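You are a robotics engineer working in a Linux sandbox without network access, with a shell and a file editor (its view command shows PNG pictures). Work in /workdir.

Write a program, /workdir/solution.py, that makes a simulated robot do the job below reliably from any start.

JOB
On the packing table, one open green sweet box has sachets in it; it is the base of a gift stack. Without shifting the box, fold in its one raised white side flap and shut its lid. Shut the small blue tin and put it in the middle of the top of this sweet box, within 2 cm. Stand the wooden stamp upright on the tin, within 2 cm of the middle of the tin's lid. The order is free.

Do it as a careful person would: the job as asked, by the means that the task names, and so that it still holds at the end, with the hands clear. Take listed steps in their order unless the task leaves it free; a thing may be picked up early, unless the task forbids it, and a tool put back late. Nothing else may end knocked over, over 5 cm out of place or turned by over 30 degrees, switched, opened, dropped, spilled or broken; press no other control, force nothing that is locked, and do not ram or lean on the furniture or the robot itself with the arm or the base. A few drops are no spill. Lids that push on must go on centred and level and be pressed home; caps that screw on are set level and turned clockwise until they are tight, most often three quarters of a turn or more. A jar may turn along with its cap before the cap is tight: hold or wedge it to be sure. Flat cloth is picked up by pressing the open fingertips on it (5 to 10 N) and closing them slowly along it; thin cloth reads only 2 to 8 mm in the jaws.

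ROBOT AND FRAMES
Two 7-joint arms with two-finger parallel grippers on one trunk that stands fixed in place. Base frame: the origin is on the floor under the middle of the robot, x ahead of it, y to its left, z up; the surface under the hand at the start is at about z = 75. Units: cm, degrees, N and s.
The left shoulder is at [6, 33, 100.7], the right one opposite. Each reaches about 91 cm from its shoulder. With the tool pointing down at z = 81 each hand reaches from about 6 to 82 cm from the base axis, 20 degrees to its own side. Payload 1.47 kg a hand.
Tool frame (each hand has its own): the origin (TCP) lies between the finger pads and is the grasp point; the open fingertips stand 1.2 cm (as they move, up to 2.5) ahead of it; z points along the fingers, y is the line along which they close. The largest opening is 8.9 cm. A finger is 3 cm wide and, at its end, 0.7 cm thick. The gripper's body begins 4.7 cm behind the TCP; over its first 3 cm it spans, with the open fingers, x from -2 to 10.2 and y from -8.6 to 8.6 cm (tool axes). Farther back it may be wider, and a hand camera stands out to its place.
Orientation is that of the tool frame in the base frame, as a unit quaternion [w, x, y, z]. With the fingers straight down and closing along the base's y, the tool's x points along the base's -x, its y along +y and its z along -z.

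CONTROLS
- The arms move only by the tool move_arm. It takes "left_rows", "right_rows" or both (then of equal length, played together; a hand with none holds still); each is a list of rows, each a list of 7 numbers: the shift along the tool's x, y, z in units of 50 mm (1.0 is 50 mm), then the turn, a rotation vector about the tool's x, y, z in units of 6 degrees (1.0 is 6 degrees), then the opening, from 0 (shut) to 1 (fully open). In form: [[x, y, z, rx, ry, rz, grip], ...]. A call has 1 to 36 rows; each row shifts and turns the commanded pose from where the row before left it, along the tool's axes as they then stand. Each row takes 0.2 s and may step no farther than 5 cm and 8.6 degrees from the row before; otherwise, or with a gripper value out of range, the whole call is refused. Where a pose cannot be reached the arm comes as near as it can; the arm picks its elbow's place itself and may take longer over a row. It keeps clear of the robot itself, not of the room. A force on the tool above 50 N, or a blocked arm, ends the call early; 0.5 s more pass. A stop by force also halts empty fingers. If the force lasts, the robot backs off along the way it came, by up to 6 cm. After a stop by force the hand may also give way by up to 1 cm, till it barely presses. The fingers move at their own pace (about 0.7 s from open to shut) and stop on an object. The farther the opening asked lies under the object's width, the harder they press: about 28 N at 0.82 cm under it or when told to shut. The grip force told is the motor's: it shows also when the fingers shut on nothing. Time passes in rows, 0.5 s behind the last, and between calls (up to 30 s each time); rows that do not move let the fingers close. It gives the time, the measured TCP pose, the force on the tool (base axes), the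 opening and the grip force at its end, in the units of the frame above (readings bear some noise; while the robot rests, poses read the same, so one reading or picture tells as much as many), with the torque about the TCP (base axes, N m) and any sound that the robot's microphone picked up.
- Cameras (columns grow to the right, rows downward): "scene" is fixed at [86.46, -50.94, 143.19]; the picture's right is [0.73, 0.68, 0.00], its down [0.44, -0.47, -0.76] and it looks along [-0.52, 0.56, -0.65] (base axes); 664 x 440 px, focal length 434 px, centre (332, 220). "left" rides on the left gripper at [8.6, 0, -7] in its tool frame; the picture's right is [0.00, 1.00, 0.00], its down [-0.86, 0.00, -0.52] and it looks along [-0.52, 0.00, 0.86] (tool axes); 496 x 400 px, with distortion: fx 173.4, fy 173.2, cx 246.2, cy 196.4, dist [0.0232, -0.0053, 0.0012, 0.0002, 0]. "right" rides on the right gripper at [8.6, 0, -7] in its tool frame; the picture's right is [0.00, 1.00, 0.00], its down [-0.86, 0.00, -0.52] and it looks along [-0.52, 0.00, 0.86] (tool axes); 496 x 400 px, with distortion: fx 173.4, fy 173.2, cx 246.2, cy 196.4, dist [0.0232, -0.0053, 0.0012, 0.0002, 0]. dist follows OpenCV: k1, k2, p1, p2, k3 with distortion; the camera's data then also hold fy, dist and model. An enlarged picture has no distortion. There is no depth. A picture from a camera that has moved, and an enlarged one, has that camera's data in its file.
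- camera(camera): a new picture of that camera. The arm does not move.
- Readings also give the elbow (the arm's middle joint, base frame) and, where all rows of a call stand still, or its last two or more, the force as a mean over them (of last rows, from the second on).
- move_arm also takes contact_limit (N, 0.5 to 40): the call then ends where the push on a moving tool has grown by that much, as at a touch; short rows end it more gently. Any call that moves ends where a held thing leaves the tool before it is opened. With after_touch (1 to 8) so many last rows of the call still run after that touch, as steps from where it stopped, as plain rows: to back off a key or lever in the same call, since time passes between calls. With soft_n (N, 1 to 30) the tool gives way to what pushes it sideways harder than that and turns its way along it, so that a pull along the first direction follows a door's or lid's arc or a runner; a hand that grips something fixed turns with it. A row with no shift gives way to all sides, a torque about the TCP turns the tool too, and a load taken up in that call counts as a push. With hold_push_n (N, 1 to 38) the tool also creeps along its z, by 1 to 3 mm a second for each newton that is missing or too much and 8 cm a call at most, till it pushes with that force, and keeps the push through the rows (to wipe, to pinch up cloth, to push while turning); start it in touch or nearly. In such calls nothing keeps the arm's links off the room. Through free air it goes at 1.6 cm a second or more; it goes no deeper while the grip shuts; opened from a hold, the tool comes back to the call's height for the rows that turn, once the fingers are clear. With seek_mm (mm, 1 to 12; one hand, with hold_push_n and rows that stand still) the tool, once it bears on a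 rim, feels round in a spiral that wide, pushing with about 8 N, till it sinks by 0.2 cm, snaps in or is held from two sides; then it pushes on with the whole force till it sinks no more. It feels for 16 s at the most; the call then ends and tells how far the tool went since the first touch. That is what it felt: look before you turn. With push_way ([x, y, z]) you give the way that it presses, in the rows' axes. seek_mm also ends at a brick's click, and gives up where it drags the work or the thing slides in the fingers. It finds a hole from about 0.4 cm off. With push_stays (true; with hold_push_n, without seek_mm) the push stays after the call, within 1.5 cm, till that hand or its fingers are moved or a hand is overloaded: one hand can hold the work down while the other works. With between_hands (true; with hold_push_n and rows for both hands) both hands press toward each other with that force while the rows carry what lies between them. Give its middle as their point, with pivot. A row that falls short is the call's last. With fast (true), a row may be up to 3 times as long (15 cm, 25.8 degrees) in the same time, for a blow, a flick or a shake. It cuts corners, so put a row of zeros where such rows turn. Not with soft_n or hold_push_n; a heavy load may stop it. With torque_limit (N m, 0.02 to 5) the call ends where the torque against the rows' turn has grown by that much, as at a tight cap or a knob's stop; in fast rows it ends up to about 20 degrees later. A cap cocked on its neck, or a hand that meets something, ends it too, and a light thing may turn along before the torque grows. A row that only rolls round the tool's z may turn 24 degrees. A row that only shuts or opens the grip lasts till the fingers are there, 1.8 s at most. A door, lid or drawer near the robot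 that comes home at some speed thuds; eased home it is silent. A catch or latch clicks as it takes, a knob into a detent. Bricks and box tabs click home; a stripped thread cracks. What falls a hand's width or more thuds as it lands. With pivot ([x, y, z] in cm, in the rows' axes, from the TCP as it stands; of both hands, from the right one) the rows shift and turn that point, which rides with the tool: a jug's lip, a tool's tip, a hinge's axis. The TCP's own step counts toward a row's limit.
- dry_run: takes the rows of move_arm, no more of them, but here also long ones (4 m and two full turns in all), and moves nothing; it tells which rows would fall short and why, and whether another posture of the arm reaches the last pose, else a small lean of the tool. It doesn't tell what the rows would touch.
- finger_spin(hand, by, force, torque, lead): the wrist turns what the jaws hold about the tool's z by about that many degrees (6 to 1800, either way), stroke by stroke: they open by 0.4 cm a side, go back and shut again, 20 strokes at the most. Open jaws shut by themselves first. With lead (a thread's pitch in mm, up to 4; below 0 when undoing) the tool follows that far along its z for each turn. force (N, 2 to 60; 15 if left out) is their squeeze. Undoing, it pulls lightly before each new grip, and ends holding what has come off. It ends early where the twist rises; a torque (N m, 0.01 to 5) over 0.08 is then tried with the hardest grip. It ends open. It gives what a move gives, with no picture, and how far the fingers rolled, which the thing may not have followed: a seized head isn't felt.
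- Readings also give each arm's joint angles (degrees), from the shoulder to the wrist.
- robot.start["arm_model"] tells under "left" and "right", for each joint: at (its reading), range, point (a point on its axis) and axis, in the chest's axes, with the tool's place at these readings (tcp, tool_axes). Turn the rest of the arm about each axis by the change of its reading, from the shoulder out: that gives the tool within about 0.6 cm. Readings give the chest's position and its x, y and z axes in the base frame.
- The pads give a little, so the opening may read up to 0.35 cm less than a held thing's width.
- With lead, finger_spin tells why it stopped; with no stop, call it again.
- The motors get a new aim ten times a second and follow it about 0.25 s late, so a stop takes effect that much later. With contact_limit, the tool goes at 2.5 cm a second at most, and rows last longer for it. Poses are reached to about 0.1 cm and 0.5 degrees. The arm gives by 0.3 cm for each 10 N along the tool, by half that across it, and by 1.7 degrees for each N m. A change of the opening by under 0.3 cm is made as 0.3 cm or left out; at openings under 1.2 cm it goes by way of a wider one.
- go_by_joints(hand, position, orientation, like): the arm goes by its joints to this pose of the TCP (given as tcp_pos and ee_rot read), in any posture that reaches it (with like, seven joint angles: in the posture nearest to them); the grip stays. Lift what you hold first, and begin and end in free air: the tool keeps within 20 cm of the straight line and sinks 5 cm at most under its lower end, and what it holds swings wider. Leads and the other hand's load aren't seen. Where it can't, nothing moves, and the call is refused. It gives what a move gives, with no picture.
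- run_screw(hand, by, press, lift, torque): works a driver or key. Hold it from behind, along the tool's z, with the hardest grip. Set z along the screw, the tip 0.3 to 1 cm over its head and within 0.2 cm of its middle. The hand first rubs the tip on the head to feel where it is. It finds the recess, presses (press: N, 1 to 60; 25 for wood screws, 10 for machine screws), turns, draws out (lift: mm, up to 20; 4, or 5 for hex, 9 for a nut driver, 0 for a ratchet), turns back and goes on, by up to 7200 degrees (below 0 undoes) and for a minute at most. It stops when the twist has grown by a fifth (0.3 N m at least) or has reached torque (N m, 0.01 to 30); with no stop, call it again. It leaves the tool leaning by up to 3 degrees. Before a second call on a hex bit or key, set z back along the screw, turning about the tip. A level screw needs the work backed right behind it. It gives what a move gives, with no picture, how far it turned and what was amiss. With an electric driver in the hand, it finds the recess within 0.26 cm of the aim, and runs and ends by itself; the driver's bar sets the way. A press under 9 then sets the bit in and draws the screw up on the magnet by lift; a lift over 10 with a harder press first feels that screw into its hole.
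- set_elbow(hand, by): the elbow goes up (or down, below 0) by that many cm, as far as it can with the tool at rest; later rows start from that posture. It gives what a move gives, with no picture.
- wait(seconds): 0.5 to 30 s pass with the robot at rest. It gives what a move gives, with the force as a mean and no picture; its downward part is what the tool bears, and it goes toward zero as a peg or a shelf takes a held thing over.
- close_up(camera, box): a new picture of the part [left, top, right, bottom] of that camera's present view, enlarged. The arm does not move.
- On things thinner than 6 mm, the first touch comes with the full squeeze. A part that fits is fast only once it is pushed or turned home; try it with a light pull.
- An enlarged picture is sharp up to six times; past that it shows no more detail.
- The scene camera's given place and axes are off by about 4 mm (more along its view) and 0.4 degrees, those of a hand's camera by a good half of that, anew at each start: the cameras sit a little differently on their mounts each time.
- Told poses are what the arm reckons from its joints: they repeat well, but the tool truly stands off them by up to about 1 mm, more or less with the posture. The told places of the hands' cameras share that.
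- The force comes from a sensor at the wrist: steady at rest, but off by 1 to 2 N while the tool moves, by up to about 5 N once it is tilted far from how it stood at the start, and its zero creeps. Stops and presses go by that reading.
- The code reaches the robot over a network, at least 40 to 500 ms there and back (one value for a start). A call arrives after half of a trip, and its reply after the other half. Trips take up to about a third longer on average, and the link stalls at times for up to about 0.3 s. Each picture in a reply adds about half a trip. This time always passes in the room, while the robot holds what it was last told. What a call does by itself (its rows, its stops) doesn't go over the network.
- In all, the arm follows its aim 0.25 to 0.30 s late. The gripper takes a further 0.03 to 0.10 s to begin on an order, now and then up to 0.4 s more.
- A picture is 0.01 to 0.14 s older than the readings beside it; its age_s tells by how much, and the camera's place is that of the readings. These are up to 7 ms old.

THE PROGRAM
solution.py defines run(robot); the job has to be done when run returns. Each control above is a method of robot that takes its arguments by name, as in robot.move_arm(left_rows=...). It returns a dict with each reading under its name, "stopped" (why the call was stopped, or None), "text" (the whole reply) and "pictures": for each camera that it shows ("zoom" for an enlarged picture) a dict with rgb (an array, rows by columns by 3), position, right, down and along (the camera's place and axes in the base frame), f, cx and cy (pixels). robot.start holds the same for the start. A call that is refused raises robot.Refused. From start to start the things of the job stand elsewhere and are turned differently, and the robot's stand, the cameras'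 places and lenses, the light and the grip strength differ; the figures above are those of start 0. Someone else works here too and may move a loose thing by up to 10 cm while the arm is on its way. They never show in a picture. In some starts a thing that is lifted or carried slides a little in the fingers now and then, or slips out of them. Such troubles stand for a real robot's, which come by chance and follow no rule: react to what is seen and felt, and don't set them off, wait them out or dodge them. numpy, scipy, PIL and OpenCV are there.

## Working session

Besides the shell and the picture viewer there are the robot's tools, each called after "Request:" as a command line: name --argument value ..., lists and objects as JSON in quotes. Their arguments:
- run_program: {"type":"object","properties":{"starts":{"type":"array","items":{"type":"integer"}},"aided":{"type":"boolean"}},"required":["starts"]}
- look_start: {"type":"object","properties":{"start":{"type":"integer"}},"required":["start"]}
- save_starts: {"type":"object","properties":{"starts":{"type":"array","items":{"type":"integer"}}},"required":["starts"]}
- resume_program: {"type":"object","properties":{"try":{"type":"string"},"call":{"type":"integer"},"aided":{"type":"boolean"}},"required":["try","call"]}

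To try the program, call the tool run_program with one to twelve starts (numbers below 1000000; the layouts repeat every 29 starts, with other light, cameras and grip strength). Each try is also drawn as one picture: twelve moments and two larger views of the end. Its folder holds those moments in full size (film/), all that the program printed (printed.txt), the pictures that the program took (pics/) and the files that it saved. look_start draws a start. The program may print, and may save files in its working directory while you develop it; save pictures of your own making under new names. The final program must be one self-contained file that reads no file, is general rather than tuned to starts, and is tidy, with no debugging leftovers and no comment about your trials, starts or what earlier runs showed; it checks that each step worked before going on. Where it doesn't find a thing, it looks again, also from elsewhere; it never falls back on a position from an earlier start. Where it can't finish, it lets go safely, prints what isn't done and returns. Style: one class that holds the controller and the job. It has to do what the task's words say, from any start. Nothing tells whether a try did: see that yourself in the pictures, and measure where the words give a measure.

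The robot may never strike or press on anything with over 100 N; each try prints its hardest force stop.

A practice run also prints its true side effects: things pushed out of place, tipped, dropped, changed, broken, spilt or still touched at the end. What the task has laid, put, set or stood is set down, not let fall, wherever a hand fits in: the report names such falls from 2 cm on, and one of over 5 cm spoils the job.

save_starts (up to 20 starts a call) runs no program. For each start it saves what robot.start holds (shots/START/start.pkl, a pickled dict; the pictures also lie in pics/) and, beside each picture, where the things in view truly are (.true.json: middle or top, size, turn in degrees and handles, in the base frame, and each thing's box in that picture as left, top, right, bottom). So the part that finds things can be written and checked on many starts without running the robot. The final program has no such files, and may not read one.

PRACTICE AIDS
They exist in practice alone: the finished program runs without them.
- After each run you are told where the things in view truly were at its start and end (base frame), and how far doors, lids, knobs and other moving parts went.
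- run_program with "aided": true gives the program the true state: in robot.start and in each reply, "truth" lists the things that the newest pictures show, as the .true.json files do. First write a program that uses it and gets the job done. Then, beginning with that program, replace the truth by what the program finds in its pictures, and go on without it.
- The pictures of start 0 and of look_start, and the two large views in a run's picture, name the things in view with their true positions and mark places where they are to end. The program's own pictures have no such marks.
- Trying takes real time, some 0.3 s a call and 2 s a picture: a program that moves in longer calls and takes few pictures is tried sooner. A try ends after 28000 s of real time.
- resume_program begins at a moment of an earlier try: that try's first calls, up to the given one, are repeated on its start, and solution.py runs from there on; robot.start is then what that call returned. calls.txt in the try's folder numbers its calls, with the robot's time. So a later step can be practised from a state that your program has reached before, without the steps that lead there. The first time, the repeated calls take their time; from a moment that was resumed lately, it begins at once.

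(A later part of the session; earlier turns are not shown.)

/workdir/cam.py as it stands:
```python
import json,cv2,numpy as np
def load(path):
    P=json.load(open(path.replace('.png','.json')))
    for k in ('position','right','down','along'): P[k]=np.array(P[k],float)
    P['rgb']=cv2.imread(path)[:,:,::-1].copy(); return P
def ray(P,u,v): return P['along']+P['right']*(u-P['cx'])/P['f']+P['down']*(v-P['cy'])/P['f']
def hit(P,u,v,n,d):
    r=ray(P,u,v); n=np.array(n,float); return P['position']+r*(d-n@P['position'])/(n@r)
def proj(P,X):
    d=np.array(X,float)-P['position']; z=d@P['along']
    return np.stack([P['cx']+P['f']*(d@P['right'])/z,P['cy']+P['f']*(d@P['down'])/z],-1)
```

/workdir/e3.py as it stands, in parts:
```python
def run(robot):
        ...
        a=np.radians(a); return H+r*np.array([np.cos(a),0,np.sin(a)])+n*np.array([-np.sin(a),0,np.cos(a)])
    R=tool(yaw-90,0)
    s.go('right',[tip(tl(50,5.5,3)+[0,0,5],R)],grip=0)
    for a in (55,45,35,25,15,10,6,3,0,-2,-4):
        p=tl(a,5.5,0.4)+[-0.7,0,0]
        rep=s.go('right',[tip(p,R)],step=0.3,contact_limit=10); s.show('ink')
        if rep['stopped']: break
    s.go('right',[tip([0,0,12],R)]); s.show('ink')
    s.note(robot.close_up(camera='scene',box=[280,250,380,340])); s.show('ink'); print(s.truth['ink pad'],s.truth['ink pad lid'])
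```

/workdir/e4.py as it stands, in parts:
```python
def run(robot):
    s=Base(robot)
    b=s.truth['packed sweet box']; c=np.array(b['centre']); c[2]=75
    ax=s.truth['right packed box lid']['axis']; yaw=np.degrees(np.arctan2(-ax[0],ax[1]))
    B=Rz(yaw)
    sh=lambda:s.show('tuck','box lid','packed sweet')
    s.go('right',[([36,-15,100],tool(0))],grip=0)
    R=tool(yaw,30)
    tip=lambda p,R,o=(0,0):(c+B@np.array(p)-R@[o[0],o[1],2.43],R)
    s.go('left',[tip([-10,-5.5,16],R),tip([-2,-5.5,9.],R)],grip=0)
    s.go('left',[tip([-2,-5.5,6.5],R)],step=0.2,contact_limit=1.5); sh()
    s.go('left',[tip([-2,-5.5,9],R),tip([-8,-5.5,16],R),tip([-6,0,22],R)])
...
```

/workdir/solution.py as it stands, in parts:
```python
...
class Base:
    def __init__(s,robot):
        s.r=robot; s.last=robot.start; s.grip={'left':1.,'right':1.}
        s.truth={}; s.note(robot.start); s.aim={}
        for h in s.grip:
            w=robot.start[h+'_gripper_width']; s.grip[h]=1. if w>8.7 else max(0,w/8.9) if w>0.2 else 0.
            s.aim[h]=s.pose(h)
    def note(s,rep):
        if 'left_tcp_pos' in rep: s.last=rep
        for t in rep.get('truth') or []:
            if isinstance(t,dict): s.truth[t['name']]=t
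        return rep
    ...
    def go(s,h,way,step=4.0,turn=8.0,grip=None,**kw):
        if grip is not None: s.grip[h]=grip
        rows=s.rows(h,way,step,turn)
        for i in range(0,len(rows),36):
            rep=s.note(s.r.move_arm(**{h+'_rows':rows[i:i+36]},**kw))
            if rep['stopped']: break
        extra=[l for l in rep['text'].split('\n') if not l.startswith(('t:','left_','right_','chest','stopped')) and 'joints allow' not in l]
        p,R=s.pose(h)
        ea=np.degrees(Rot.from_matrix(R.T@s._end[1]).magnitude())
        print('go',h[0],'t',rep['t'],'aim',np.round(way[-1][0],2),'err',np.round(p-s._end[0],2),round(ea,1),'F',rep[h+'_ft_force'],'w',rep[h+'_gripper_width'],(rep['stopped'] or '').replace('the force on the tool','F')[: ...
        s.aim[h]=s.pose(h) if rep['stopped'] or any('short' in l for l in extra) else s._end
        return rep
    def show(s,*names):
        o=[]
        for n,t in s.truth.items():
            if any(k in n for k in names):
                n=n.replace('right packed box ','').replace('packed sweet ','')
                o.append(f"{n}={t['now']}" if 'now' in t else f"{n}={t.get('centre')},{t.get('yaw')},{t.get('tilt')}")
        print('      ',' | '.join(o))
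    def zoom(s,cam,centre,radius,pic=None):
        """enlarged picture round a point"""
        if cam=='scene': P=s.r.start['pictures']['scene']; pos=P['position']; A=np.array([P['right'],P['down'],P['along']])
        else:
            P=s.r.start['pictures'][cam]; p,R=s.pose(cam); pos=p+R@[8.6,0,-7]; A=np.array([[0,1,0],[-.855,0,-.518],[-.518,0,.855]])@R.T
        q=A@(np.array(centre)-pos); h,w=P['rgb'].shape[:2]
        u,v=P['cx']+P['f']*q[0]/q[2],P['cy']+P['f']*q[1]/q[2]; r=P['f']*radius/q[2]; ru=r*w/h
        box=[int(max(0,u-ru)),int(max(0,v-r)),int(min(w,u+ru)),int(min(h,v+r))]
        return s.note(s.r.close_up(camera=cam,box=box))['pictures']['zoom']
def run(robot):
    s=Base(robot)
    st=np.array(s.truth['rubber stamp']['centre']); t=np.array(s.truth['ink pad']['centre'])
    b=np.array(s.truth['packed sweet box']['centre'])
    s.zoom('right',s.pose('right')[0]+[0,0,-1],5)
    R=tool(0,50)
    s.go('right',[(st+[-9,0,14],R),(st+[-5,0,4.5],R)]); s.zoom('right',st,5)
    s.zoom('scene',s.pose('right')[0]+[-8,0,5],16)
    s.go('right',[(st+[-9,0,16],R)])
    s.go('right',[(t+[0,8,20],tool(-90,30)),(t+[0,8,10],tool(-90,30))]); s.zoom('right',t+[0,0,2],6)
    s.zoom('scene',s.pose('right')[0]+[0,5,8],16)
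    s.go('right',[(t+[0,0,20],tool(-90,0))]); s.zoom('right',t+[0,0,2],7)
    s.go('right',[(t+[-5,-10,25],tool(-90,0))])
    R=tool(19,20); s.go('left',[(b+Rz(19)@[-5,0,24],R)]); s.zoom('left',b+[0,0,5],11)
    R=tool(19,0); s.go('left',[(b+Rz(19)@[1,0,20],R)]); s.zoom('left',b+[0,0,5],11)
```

```bash
cd /workdir
cat > a1.py <<'E'
import pickle
import numpy as np, cv2
from scipy.spatial.transform import Rotation
from numpy.linalg import inv, norm
TABLE=75.0
def shift(x=0.,y=0.,z=0.):
    T=np.eye(4); T[:3,3]=x,y,z; return T
def turn(axis,deg):
    T=np.eye(4); T[:3,:3]=Rotation.from_euler(axis,deg,degrees=True).as_matrix(); return T
def down(yaw=0,pitch=0,lean=0): return turn('z',yaw)@turn('x',-lean)@turn('y',180-pitch)
def yaw_of(T): return np.degrees(np.arctan2(T[1,0],T[0,0]))
LOG=open('log.txt','w')
def log(*a): print(*a,file=LOG,flush=True)
class Job:
    def __init__(s,robot):
        s.robot=robot; s.state=robot.start; s.truth={}; s.note(robot.start); s.shots=[]
        s.aim={h:s.pose(h) for h in('left','right')}; s.grip={'left':1.,'right':1.}; s.prev={}
    def note(s,rep):
        if 'left_tcp_pos' in rep: s.state=rep
        for t in rep.get('truth') or []: s.truth[t['name']]=t
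        return rep
    def pose(s,h):
        w,x,y,z=s.state[h+'_ee_rot']; T=shift(*s.state[h+'_tcp_pos']); T[:3,:3]=Rotation.from_quat([x,y,z,w]).as_matrix(); return T
    def rows(s,h,poses,step,swing=7.):
        T=s.aim[h]; out=[]
        for G in poses:
            rv=Rotation.from_matrix(T[:3,:3].T@G[:3,:3]).as_rotvec(degrees=True); d=G[:3,3]-T[:3,3]
            n=int(max(1,np.ceil(norm(d)/step-1e-6),np.ceil(norm(rv)/swing))); R=T[:3,:3]
            for i in range(n):
                out.append([*map(float,R.T@d/n/5),*map(float,rv/n/6),s.grip[h]]); R=R@Rotation.from_rotvec(rv/n,degrees=True).as_matrix()
            T=G
        return out
    def move(s,h,*poses,step=4.,**kw):
        rows=s.rows(h,poses,step); heard=''
        for i in range(0,len(rows),36):
            rep=s.note(s.robot.move_arm(**{h+'_rows':rows[i:i+36]},**kw))
            extra=[l for l in rep['text'].split('\n') if not l.startswith(('t:','left_','right_','chest','stopped')) and 'joints allow' not in l]
            heard+=' '.join(extra)
            if rep['stopped'] or 'reach' in heard: break
        s.heard=heard
        T=s.pose(h); s.aim[h]=T if rep['stopped'] or 'reach' in heard else poses[-1]
        now={}
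        for n,t in s.truth.items():
            if n.startswith(('ink','rubber','packed','right packed')) and 'top' not in n:
                now[n.replace('right packed box ','')]=t['now'] if 'now' in t else (t['centre'],t['yaw'],t['tilt'])
        ch={k:v for k,v in now.items() if s.prev.get(k)!=v}; s.prev=now
        log(h[0],rep['t'],T[:3,3].round(2),'e',round(norm(T[:3,3]-poses[-1][:3,3]),2),'F',rep[h+'_ft_force'],'w',rep[h+'_gripper_width'],(rep['stopped'] or '').replace('the force on the tool','F')[:90],heard[:150],ch or '')
        return rep
    def fingers(s,h,g):
        s.grip[h]=g; return s.move(h,s.aim[h])
    def zoom(s,cam,centre,radius,tag):
        P=s.robot.start['pictures'][cam]
        if cam=='scene': pos=P['position']; A=np.array([P['right'],P['down'],P['along']])
        else:
            T=s.pose(cam); pos=(T@[8.6,0,-7,1])[:3]; A=np.array([[0,1,0],[-.855,0,-.518],[-.518,0,.855]])@T[:3,:3].T
        q=A@(np.array(centre)[:3]-pos); h,w=P['rgb'].shape[:2]
        u,v=P['cx']+P['f']*q[0]/q[2],P['cy']+P['f']*q[1]/q[2]; r=P['f']*radius/q[2]; ru=r*w/h
        box=[int(max(0,u-ru)),int(max(0,v-r)),int(min(w,u+ru)),int(min(h,v+r))]
        s.keep(tag,cam,s.note(s.robot.close_up(camera=cam,box=box))['pictures']['zoom'])
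    def keep(s,tag,cam,pic):
        s.shots.append(dict(tag=tag,cam=cam,pic=pic,truth=dict(s.truth),hand={h:s.pose(h) for h in s.grip},width={h:s.state[h+'_gripper_width'] for h in s.grip}))
    def frame(s,name):
        t=s.truth[name]; c=t['centre']
        if name=='packed sweet box':
            a=s.truth['right packed box lid']['axis']; return shift(c[0],c[1],75)@turn('z',np.degrees(np.arctan2(-a[0],a[1])))
        if name=='ink pad':
            a=s.truth['ink pad lid']['axis']; return shift(c[0],c[1],c[2]-.7)@turn('z',np.degrees(np.arctan2(a[0],-a[1])))
        return shift(c[0],c[1],c[2]-3.9)@turn('z',t['yaw']+90)
    def park(s,h):
        T=s.aim[h].copy(); T[2,3]=max(T[2,3],100)
        s.move(h,T,shift(40,30 if h=='left' else -22,110)@down(0,20))
    def box(s):
        B=s.frame('packed sweet box')
        tip=lambda p,R,x=0,y=0:B@shift(*p)@R@shift(-x,-y,-2.43)
        view=B@shift(-5,0,27)@down(0,20)
        s.move('left',view); s.zoom('left',B@[0,0,8,1],11,'box_open')
        s.zoom('left',s.pose('left')@[0,0,0,1],5.2,'fingers')
        s.grip['left']=0.; R=down(0,30)
        s.move('left',tip([-9,-5.6,16],R,1.5),tip([-2.5,-5.6,8.8],R,1.5))
        s.move('left',tip([-2.5,-5.6,6.],R,1.5),step=.1,contact_limit=2)
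        s.grip['left']=0.
        s.move('left',tip([-2.5,-5.6,9],R,1.5),tip([-9,-5.6,16],R,1.5),view)
        s.zoom('left',B@[0,0,8,1],11,'box_flap')
        def lid(a,r,n=0,y=0):
            a=np.radians(a); return np.array([5.38-r*np.cos(a)+n*np.sin(a),y,6.7+r*np.sin(a)+n*np.cos(a)])
        R=down(0,0)
        s.move('left',tip(lid(66,8.5,2)+[0,0,6],R,1.5),tip(lid(66,8.5,1.5),R,1.5))
        s.move('left',*[tip(lid(a,8.5,.05),R,1.5) for a in range(68,11,-4)],step=.6)
        RL=down(0,-20,25); RR=down(0,3,-20)
        s.move('left',tip(lid(12,8.5,3),R,1.5),view); s.zoom('left',B@[0,0,6,1],11,'box_ajar')
        s.move('left',tip([8,0,13],RL,1.5),tip([6.5,0,5.7],RL,1.5))
        s.move('left',tip([5.45,0,5.7],RL,1.5),step=.25)
        s.grip['right']=0.
        s.move('right',tip([-12,-6,16],RR,-1.5,-.7),tip([-7.6,0,6.85],RR,-1.5,-.7))
        s.move('right',tip([-4.85,0,6.85],RR,-1.5,-.7),step=.2)
        s.move('right',tip([-4.85,0,6.],RR,-1.5,-.7),step=.05,contact_limit=3)
        s.move('right',shift(z=-.15)@s.aim['right'])
        s.move('left',tip([6.3,0,5.7],RL,1.5),tip([6.3,3,10],RL,1.5),tip(lid(20,3.6,1.,3.5),RL,-1.5,.7)@np.eye(4),step=2)
        s.move('left',*[tip(lid(a,3.6,0,3.5),RL,-1.5,.7) for a in (20,15,10,5,2)],step=.06,contact_limit=7)
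        s.move('right',tip([-5.7,0,7.],RR,-1.5,-.7),step=.3)
        s.move('left',tip(lid(0,3.6,-1,3.5),RL,-1.5,.7),step=.06,contact_limit=6)
        s.move('right',tip([-12,-6,16],RR,-1.5,-.7)); s.grip['right']=1.; s.park('right')
        s.grip['left']=1.
        s.move('left',shift(z=5)@s.aim['left'],view); s.zoom('left',B@[0,0,5,1],11,'box_shut')
        s.park('left')
    def look_tin(s,tag):
        for k in range(3):
            T=s.frame('ink pad')
            s.move('right',T@shift(0,0,15)@down(-90)); s.zoom('right',T@[0,0,2,1],8,tag)
            if norm(s.frame('ink pad')-T)<.5: break
        return s.frame('ink pad')
    def shut_tin(s):
        T=s.look_tin('tin_open'); s.zoom('right',s.pose('right')@[0,0,0,1],5.2,'fingers')
        R=down(-90); s.grip['right']=0.
        def tip(a,r,n):
            a=np.radians(a); return T@shift(-3.6+r*np.cos(a)-n*np.sin(a),0,1.3+r*np.sin(a)+n*np.cos(a))@R@shift(0,-.7,-2.43)
        s.move('right',shift(z=4)@tip(50,6.8,1.5),tip(50,6.8,1.5))
        s.move('right',*[tip(a,6.8,.4) for a in range(55,4,-5)],step=.6)
        for f in (12,24,36):
            s.move('right',T@shift(3.2,0,0.)@R@shift(0,-.7,-2.43),step=.06,contact_limit=f)
            if 'click' in s.heard: break
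        s.move('right',shift(z=3)@s.aim['right']); s.grip['right']=1.
    def tin(s):
        for k in range(3):
            T=s.look_tin('tin_shut'); G=T@shift(0,0,2.1)@down(-90)
            s.move('right',shift(z=2.5)@G); s.move('right',G,step=.5,contact_limit=6)
            s.fingers('right',0.); s.zoom('right',T@[0,0,1,1],8,'tin_grip')
            B=s.frame('packed sweet box'); P=B@shift(0,0,6.75+2.1)@down(-90)
            N=B@shift(0,-16,4)@down(-90)
            s.move('right',shift(z=2)@G,step=1); s.zoom('right',s.pose('right')@[0,0,1,1],8,'tin_lift')
            s.move('right',N,step=2); s.move('right',shift(z=6.3)@N,step=2); s.move('right',shift(z=1.5)@P,step=2)
            s.zoom('right',s.pose('right')@[0,0,1,1],9,'tin_over')
            if s.state['right_gripper_width']>5: break
            s.grip['right']=1.; s.move('right',shift(z=8)@s.aim['right'])
            s.zoom('scene',B@[0,-10,4,1],22,'tin_lost')
            if s.truth['ink pad']['centre'][2]>81: break
        s.move('right',shift(z=-1)@P,step=.1,contact_limit=2.5)
        s.fingers('right',1.); s.move('right',shift(z=3)@s.aim['right'],step=1)
        s.move('right',B@shift(0,0,24)@down(-90)); s.zoom('right',B@[0,0,7,1],11,'tin_set')
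    def stamp(s):
        for k in range(3):
            for j in range(3):
                S=s.frame('rubber stamp'); xy=S[:2,3]
                if s.truth['rubber stamp']['tilt']>10: log('STAMP FELL'); return
                D={h:xy-[6,y] for h,y in(('left',33),('right',-33))}
                h='left' if norm(D['left'])<norm(D['right'])-3 else 'right'
                s.park('left' if h=='right' else 'right')
                d=norm(D[h]); pitch=np.interp(d,[76,85,88],[30,46,55]); yaw=np.degrees(np.arctan2(D[h][1],D[h][0]))
                G=shift(*S[:3,3])@shift(z=6.4)@down(yaw,pitch)@shift(z=-.3)
                s.move(h,shift(z=8)@G@shift(z=-12),shift(z=2)@G@shift(z=-8)); s.zoom(h,S@[0,0,4,1],7,'stamp')
                if norm(s.frame('rubber stamp')-S)<.5: break
            s.move(h,G@shift(z=-3),G,step=1)
            s.fingers(h,0.); s.zoom(h,S@[0,0,4,1],6,'stamp_grip')
            T=s.frame('ink pad'); top=T@[0,0,1.7,1]
            y2=20 if h=='right' else -5
            P=shift(*top[:3])@shift(z=6.4)@down(y2,30)@shift(z=-.3)
            s.move(h,shift(z=3.5)@G,step=1); s.zoom(h,s.pose(h)[:3,3]-[0,0,2.5],6,'stamp_lift')
            u=xy-top[:2]; u/=norm(u); N=shift(*(u*14),0)@shift(0,0,75+3.5-top[2])@shift(*top[:3])@shift(z=6.4)@down(y2,pitch)@shift(z=-.3)
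            if pitch!=30: P=shift(*top[:3])@shift(z=6.4)@down(y2,pitch)@shift(z=-.3)
            N[2,3]=P[2,3]+1.5 if xy[0]>top[0]+15 else N[2,3]
            s.move(h,N,step=2); N[2,3]=P[2,3]+1.5; s.move(h,N,step=2); s.move(h,shift(z=1.5)@P,step=2)
            s.zoom(h,s.pose(h)[:3,3]-[0,0,3.5],7,'stamp_over')
            if s.state[h+'_gripper_width']>.8: break
            s.grip[h]=1.; s.move(h,shift(z=8)@s.aim[h]); s.zoom('scene',s.frame('rubber stamp')@[0,0,4,1],15,'stamp_lost')
        s.move(h,shift(z=-1)@P,step=.1,contact_limit=2.5)
        s.fingers(h,1.); s.move(h,s.aim[h]@shift(z=-8),step=1.5); s.move(h,shift(z=3)@s.aim[h])
        s.zoom(h,top+[0,0,1,0],10,'stamp_set')
    def run(s):
        for h in s.grip: s.move(h,shift(40,30 if h=='left' else -22,110)@down(0,20))
        for h in s.grip: s.keep('survey',h,s.note(s.robot.camera(camera=h))['pictures'][h])
        log('== shut tin'); s.shut_tin(); s.park('right'); log('== box'); s.box(); log('== tin'); s.tin(); log('== stamp'); s.stamp()
def run(robot):
    j=Job(robot)
    try: j.run()
    finally:
        for k in j.shots: k['pic']=dict(k['pic'],rgb=cv2.imencode('.png',k['pic']['rgb'])[1])
        pickle.dump(j.shots,open('shots.pkl','wb'))
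E
cp a1.py solution.py
```

```text
(no output)
```

Request:
run_program --starts '[0]' --aided true

```text
start 0: the program ran to its end; ended at 130 s after 73 calls; force stops 0; side effects: none; picture: runs/011_start0/film.png
truly, at the start (base frame, cm): right packed box right dust flap middle [53.6, 11.1, 82.2], turned to 29.9 degrees (shut 0.0, open 150.0); right packed box lid middle [54.4, 17.8, 86.5], turned to 66.0 degrees (shut 0.0, open 115.0); ink pad lid middle [46.8, -11.3, 79.3], turned to 49.9 degrees (shut 0.0, open 135.0); ink pad middle [48.2, -11.3, 75.7], turned 89.0 degrees; right packed box top top [54.4, 17.8, 86.6], turned -71.0 degrees; rubber stamp middle [71.9, -17.3, 78.9], turned -91.0 degrees; right packed box tuck flap middle [51.6, 16.9, 91.7], turned to 62.1 degrees (shut 10.0, open 80.0); right packed box left dust flap middle [49.7, 22.5, 81.5], turned to -0.0 degrees (shut 0.0, open 150.0); sweet sachet middle [51.6, 17.0, 77.8], turned 19.0 degrees; packed sweet box middle [51.4, 16.8, 78.3], turned -71.0 degrees; sweet sachet middle [51.6, 17.0, 77.2], turned 19.0 degrees; sweet sachet middle [51.6, 17.0, 76.6], turned 19.0 degrees; sweet sachet middle [51.6, 17.0, 76.1], turned 19.0 degrees
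truly, at the end (base frame, cm): right packed box right dust flap middle [53.8, 11.6, 81.5], turned to -0.0 degrees (shut 0.0, open 150.0); right packed box lid middle [51.6, 17.1, 81.6], turned to -0.0 degrees (shut 0.0, open 115.0); ink pad lid middle [51.8, 17.2, 83.2], turned to -0.0 degrees (shut 0.0, open 135.0); ink pad middle [51.7, 17.2, 82.4], turned 109.0 degrees; right packed box top top [51.6, 17.1, 81.7], turned -71.0 degrees; rubber stamp middle [51.6, 17.1, 87.3], turned -84.0 degrees; right packed box tuck flap middle [46.7, 15.4, 80.7], turned to 9.9 degrees (shut 10.0, open 80.0); right packed box left dust flap middle [49.9, 22.8, 81.5], turned to -0.0 degrees (shut 0.0, open 150.0); sweet sachet middle [51.8, 17.3, 77.8], turned 20.0 degrees; packed sweet box middle [51.6, 17.1, 78.3], turned -71.0 degrees; sweet sachet middle [51.8, 17.3, 77.2], turned 20.0 degrees; sweet sachet middle [51.8, 17.3, 76.6], turned 20.0 degrees; sweet sachet middle [51.8, 17.3, 76.1], turned 20.0 degrees; sweet sachet middle [62.9, 11.0, 75.3], turned 147.0 degrees; sweet sachet middle [68.2, 22.4, 75.8], turned -51.0 degrees; sweet sachet middle [70.0, 18.0, 76.1], turned -42.0 degrees
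truly, parts that move: right packed box right dust flap turns from 0 (shut) to 150 (open) degrees: 29.9 at the start, -0 to 29.9 on the way, -0 at the end; right packed box lid turns from 0 (shut) to 115 (open) degrees: 66 at the start, -0 to 66 on the way, -0 at the end; ink pad lid turns from 0 (shut) to 135 (open) degrees: 49.9 at the start, -0 to 49.9 on the way, -0 at the end; right packed box tuck flap turns from 10 (shut) to 80 (open) degrees: 62.1 at the start, -6.9 to 62.1 on the way, 9.9 at the end; right packed box left dust flap turns from 0 (shut) to 150 (open) degrees: -0 at the start, -0 to -0 on the way, -0 at the end
```

```bash
cd /workdir; d=$(ls -d runs/*|tail -1); ls $d; cut -c1-260 $d/log.txt | sed 's/stopped in row/sir/; s/changed by as much as was asked.*the row/TOUCH/; s/packed sweet //'
```

```text
calls.txt
film
film.png
log.txt
pics
printed.txt
shots.pkl
solution.py
l 1.4 [ 40.01  29.9  109.95] e 0.11 F [-0.4, 0.3, 0.4] w 8.88   {'right dust flap': 29.9, 'lid': 66.0, 'ink pad lid': 49.9, 'ink pad': ([48.2, -11.3, 75.7], 89.0, 0), 'rubber stamp': ([71.9, -17.3, 78.9], -91.0, 0), 'tuck flap': 62.1, 'left dust flap': -0.0, '
r 2.6 [ 39.96 -22.   110.04] e 0.06 F [-0.2, 0.2, 0.3] w 8.88   
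== shut tin
r 6.2 [ 48.24 -11.35  90.04] e 0.08 F [-0.1, 0.3, 0.5] w 8.88   
r 7.4 [ 47.13 -11.37  84.89] e 0.08 F [0.0, -0.1, -0.1] w 0.0   
r 10.2 [ 50.65 -11.27  79.78] e 0.08 F [0.1, 0.1, 0.3] w 0.0   {'ink pad lid': 5.6}
r 15.1 [ 50.65 -11.38  79.12] e 1.69 F [-0.8, -0.4, 1.7] w 0.0 sir 21 (right hand): F changed by as much as was asked; the commanded pose now  heard: click {'ink pad lid': -0.0}
r 15.9 [ 50.52 -11.39  82.09] e 0.13 F [-0.4, -0.2, 0.2] w 0.0   
r 20.3 [ 39.8  -21.97 109.84] e 0.26 F [0.0, 0.3, 0.5] w 8.88   
== box
l 21.9 [ 46.67  15.18 101.97] e 0.04 F [0.3, 1.1, 0.8] w 8.88   
l 23.9 [50.82 10.65 86.57] e 0.14 F [0.1, 1.1, 0.3] w 0.0   
l 29.1 [50.86 10.7  84.44] e 0.59 F [0.0, 0.4, 0.6] w 0.0 sir 23 (left hand): F changed by as much as was asked; the commanded pose now l heard: thud {'right dust flap': -0.0}
l 31.2 [ 46.6   15.13 101.98] e 0.1 F [-0.1, 0.6, 0.1] w 0.0   
l 32.9 [55.97 18.38 92.52] e 0.06 F [0.0, 0.5, 0.3] w 0.0   
l 36.7 [50.05 16.32 85.95] e 0.03 F [0.2, 0.0, 0.2] w 0.0   {'lid': 11.8}
l 38.3 [ 46.6   15.14 102.03] e 0.09 F [0.1, 0.3, 0.1] w 0.0   {'lid': 11.7}
l 41.1 [59.44 20.36 82.31] e 0.06 F [-0.3, -0.2, -0.2] w 0.0   
l 42.7 [58.46 20.03 82.32] e 0.07 F [-0.3, 0.1, -0.2] w 0.0   
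r 45.7 [42.81 13.92 84.36] e 0.24 F [-0.3, 0.3, 0.4] w 0.0   
r 49.1 [45.43 14.77 84.45] e 0.26 F [-1.7, -0.3, 0.2] w 0.0  heard: thud {'lid': 18.6, 'tuck flap': -5.6, 'box': ([51.5, 16.8, 78.3], -71.0, 0)}
r 52.6 [45.41 14.76 83.92] e 0.51 F [-1.6, -0.4, 0.9] w 0.0 sir 14 (right hand): F changed by as much as was asked; the commanded pose now   {'lid': 15.7, 'tuck flap': -6.8}
r 53.4 [45.46 14.81 83.89] e 0.14 F [-2.4, 0.3, 2.2] w 0.0   {'lid': 15.6, 'tuck flap': -6.9, 'box': ([51.5, 16.9, 78.3], -71.0, 0)}
l 55.6 [51.84 21.29 86.69] e 0.11 F [-0.1, -0.2, 0.2] w 0.0   {'lid': 15.3, 'tuck flap': -2.3, 'box': ([51.7, 16.8, 78.2], -71.0, 0)}
l 64.6 [51.39 21.09 85.03] e 0.41 F [-1.0, 1.0, 6.2] w 0.0   {'lid': 10.9, 'tuck flap': -2.8, 'box': ([51.8, 16.9, 78.2], -71.0, 0)}
r 66.2 [44.63 14.37 84.4 ] e 0.14 F [-0.1, 0.0, 0.1] w 0.0   {'lid': 4.5, 'tuck flap': 6.3, 'box': ([51.7, 16.8, 78.3], -71.0, 0)}
l 69.3 [51.39 21.03 84.37] e 0.85 F [-0.6, -0.3, 2.4] w 0.0 sir 13 (left hand): F changed by as much as was asked; the commanded pose now l heard: thud {'lid': -0.0, 'tuck flap': 10.0, 'box': ([51.8, 16.8, 78.3], -71.0, 0)}
r 70.8 [40.57  6.66 93.47] e 0.13 F [0.0, 0.3, 0.3] w 0.0   {'tuck flap': 9.9}
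r 74.2 [ 40.16 -21.83 110.15] e 0.28 F [0.0, 0.3, 0.8] w 8.88   
l 76.8 [ 46.63  15.24 101.9 ] e 0.11 F [-0.1, 0.2, 0.3] w 8.88   {'box': ([51.6, 17.1, 78.3], -71.0, 0)}
l 78.7 [ 39.95  30.04 109.96] e 0.08 F [-0.6, 0.6, 0.3] w 8.88   
== tin
r 82.8 [ 48.32 -11.22  90.09] e 0.17 F [-0.3, -0.1, 0.3] w 8.88   
r 84.1 [ 48.24 -11.31  79.63] e 0.05 F [0.2, 0.1, 0.4] w 8.88   
r 85.7 [ 48.23 -11.31  77.13] e 0.04 F [-0.2, 0.0, 0.3] w 8.88   
r 87.5 [ 48.22 -11.31  77.13] e 0.04 F [-0.1, 0.1, 0.5] w 7.2   
r 88.6 [ 48.23 -11.24  79.17] e 0.1 F [0.0, 0.0, -1.0] w 7.2   {'ink pad': ([48.2, -11.2, 77.7], 89.0, 0)}
r 90.9 [56.92  2.01 79.02] e 0.03 F [0.0, 0.1, -0.3] w 7.2   {'ink pad': ([56.9, 2.0, 77.6], 109.0, 0)}
r 92.3 [56.92  2.03 85.31] e 0.03 F [-0.2, 0.2, -0.8] w 7.2   {'ink pad': ([56.9, 2.0, 83.8], 109.0, 0)}
r 94.7 [51.68 17.2  85.38] e 0.13 F [0.2, 0.0, -0.3] w 7.2   {'ink pad': ([51.7, 17.2, 83.9], 109.0, 0)}
r 99.2 [51.7  17.14 83.85] e 1.01 F [-0.2, 0.1, 0.8] w 7.2 sir 19 (right hand): F changed by as much as was asked; the commanded pose now   {'ink pad': ([51.7, 17.2, 82.4], 109.0, 0)}
r 100.2 [51.7  17.14 83.85] e 0.0 F [-0.2, -0.2, 0.2] w 8.88   
r 101.5 [51.69 17.13 86.86] e 0.02 F [-0.1, -0.1, 0.5] w 8.88   
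r 103.0 [51.53 17.08 98.99] e 0.07 F [0.1, -0.4, 0.6] w 8.88   
== stamp
l 104.1 [ 40.    30.02 109.95] e 0.05 F [-0.1, 0.4, 0.1] w 8.88   
r 108.3 [ 67.97 -18.18  90.51] e 0.16 F [-0.5, 0.2, 0.4] w 8.88   
r 111.0 [ 71.88 -17.22  81.56] e 0.2 F [-0.2, 0.3, 0.8] w 8.88   
r 112.4 [ 71.87 -17.24  81.58] e 0.17 F [0.0, 0.1, 0.8] w 2.88   
r 113.9 [ 71.87 -17.23  85.08] e 0.18 F [0.2, 0.3, 0.2] w 2.88   {'rubber stamp': ([71.9, -17.3, 82.4], -91.0, 0)}
r 118.2 [58.71  5.05 91.43] e 0.15 F [-0.2, 0.4, 0.3] w 2.88   {'rubber stamp': ([58.8, 5.0, 88.8], -84.0, 0)}
r 119.0 [58.71  5.05 91.46] e 0.13 F [-0.3, 0.4, 0.4] w 2.88   
r 121.0 [51.54 17.07 91.55] e 0.08 F [-0.1, 0.4, 0.4] w 2.88   {'rubber stamp': ([51.6, 17.0, 88.9], -84.0, 0)}
r 125.4 [51.5  17.13 89.95] e 0.89 F [0.1, 0.3, 1.2] w 2.88 sir 19 (right hand): F changed by as much as was asked; the commanded pose now   {'rubber stamp': ([51.6, 17.1, 87.3], -84.0, 0)}
r 126.6 [51.52 17.08 89.91] e 0.07 F [-0.1, 0.2, 0.7] w 8.88   
r 128.5 [47.81 15.63 96.85] e 0.11 F [-0.2, 0.4, 0.6] w 8.88   
r 129.5 [47.78 15.68 99.91] e 0.06 F [-0.4, 0.5, 0.9] w 8.88   
```

```bash
cd /workdir; python3 - <<'E'
t=open('a1.py').read()
t=t.replace("""        s.grip['left']=1.
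        s.move('left',shift(z=5)@s.aim['left'],view);""","""        s.move('left',shift(z=3)@s.aim['left']); s.grip['left']=1.
        s.move('left',view);""")
t=t.replace("-4.85","-5.0")
t=t.replace("            N[2,3]=P[2,3]+1.5 if xy[0]>top[0]+15 else N[2,3]\n","")
open('a1.py','w').write(t)
E
cp a1.py solution.py
```

```text
(no output)
```

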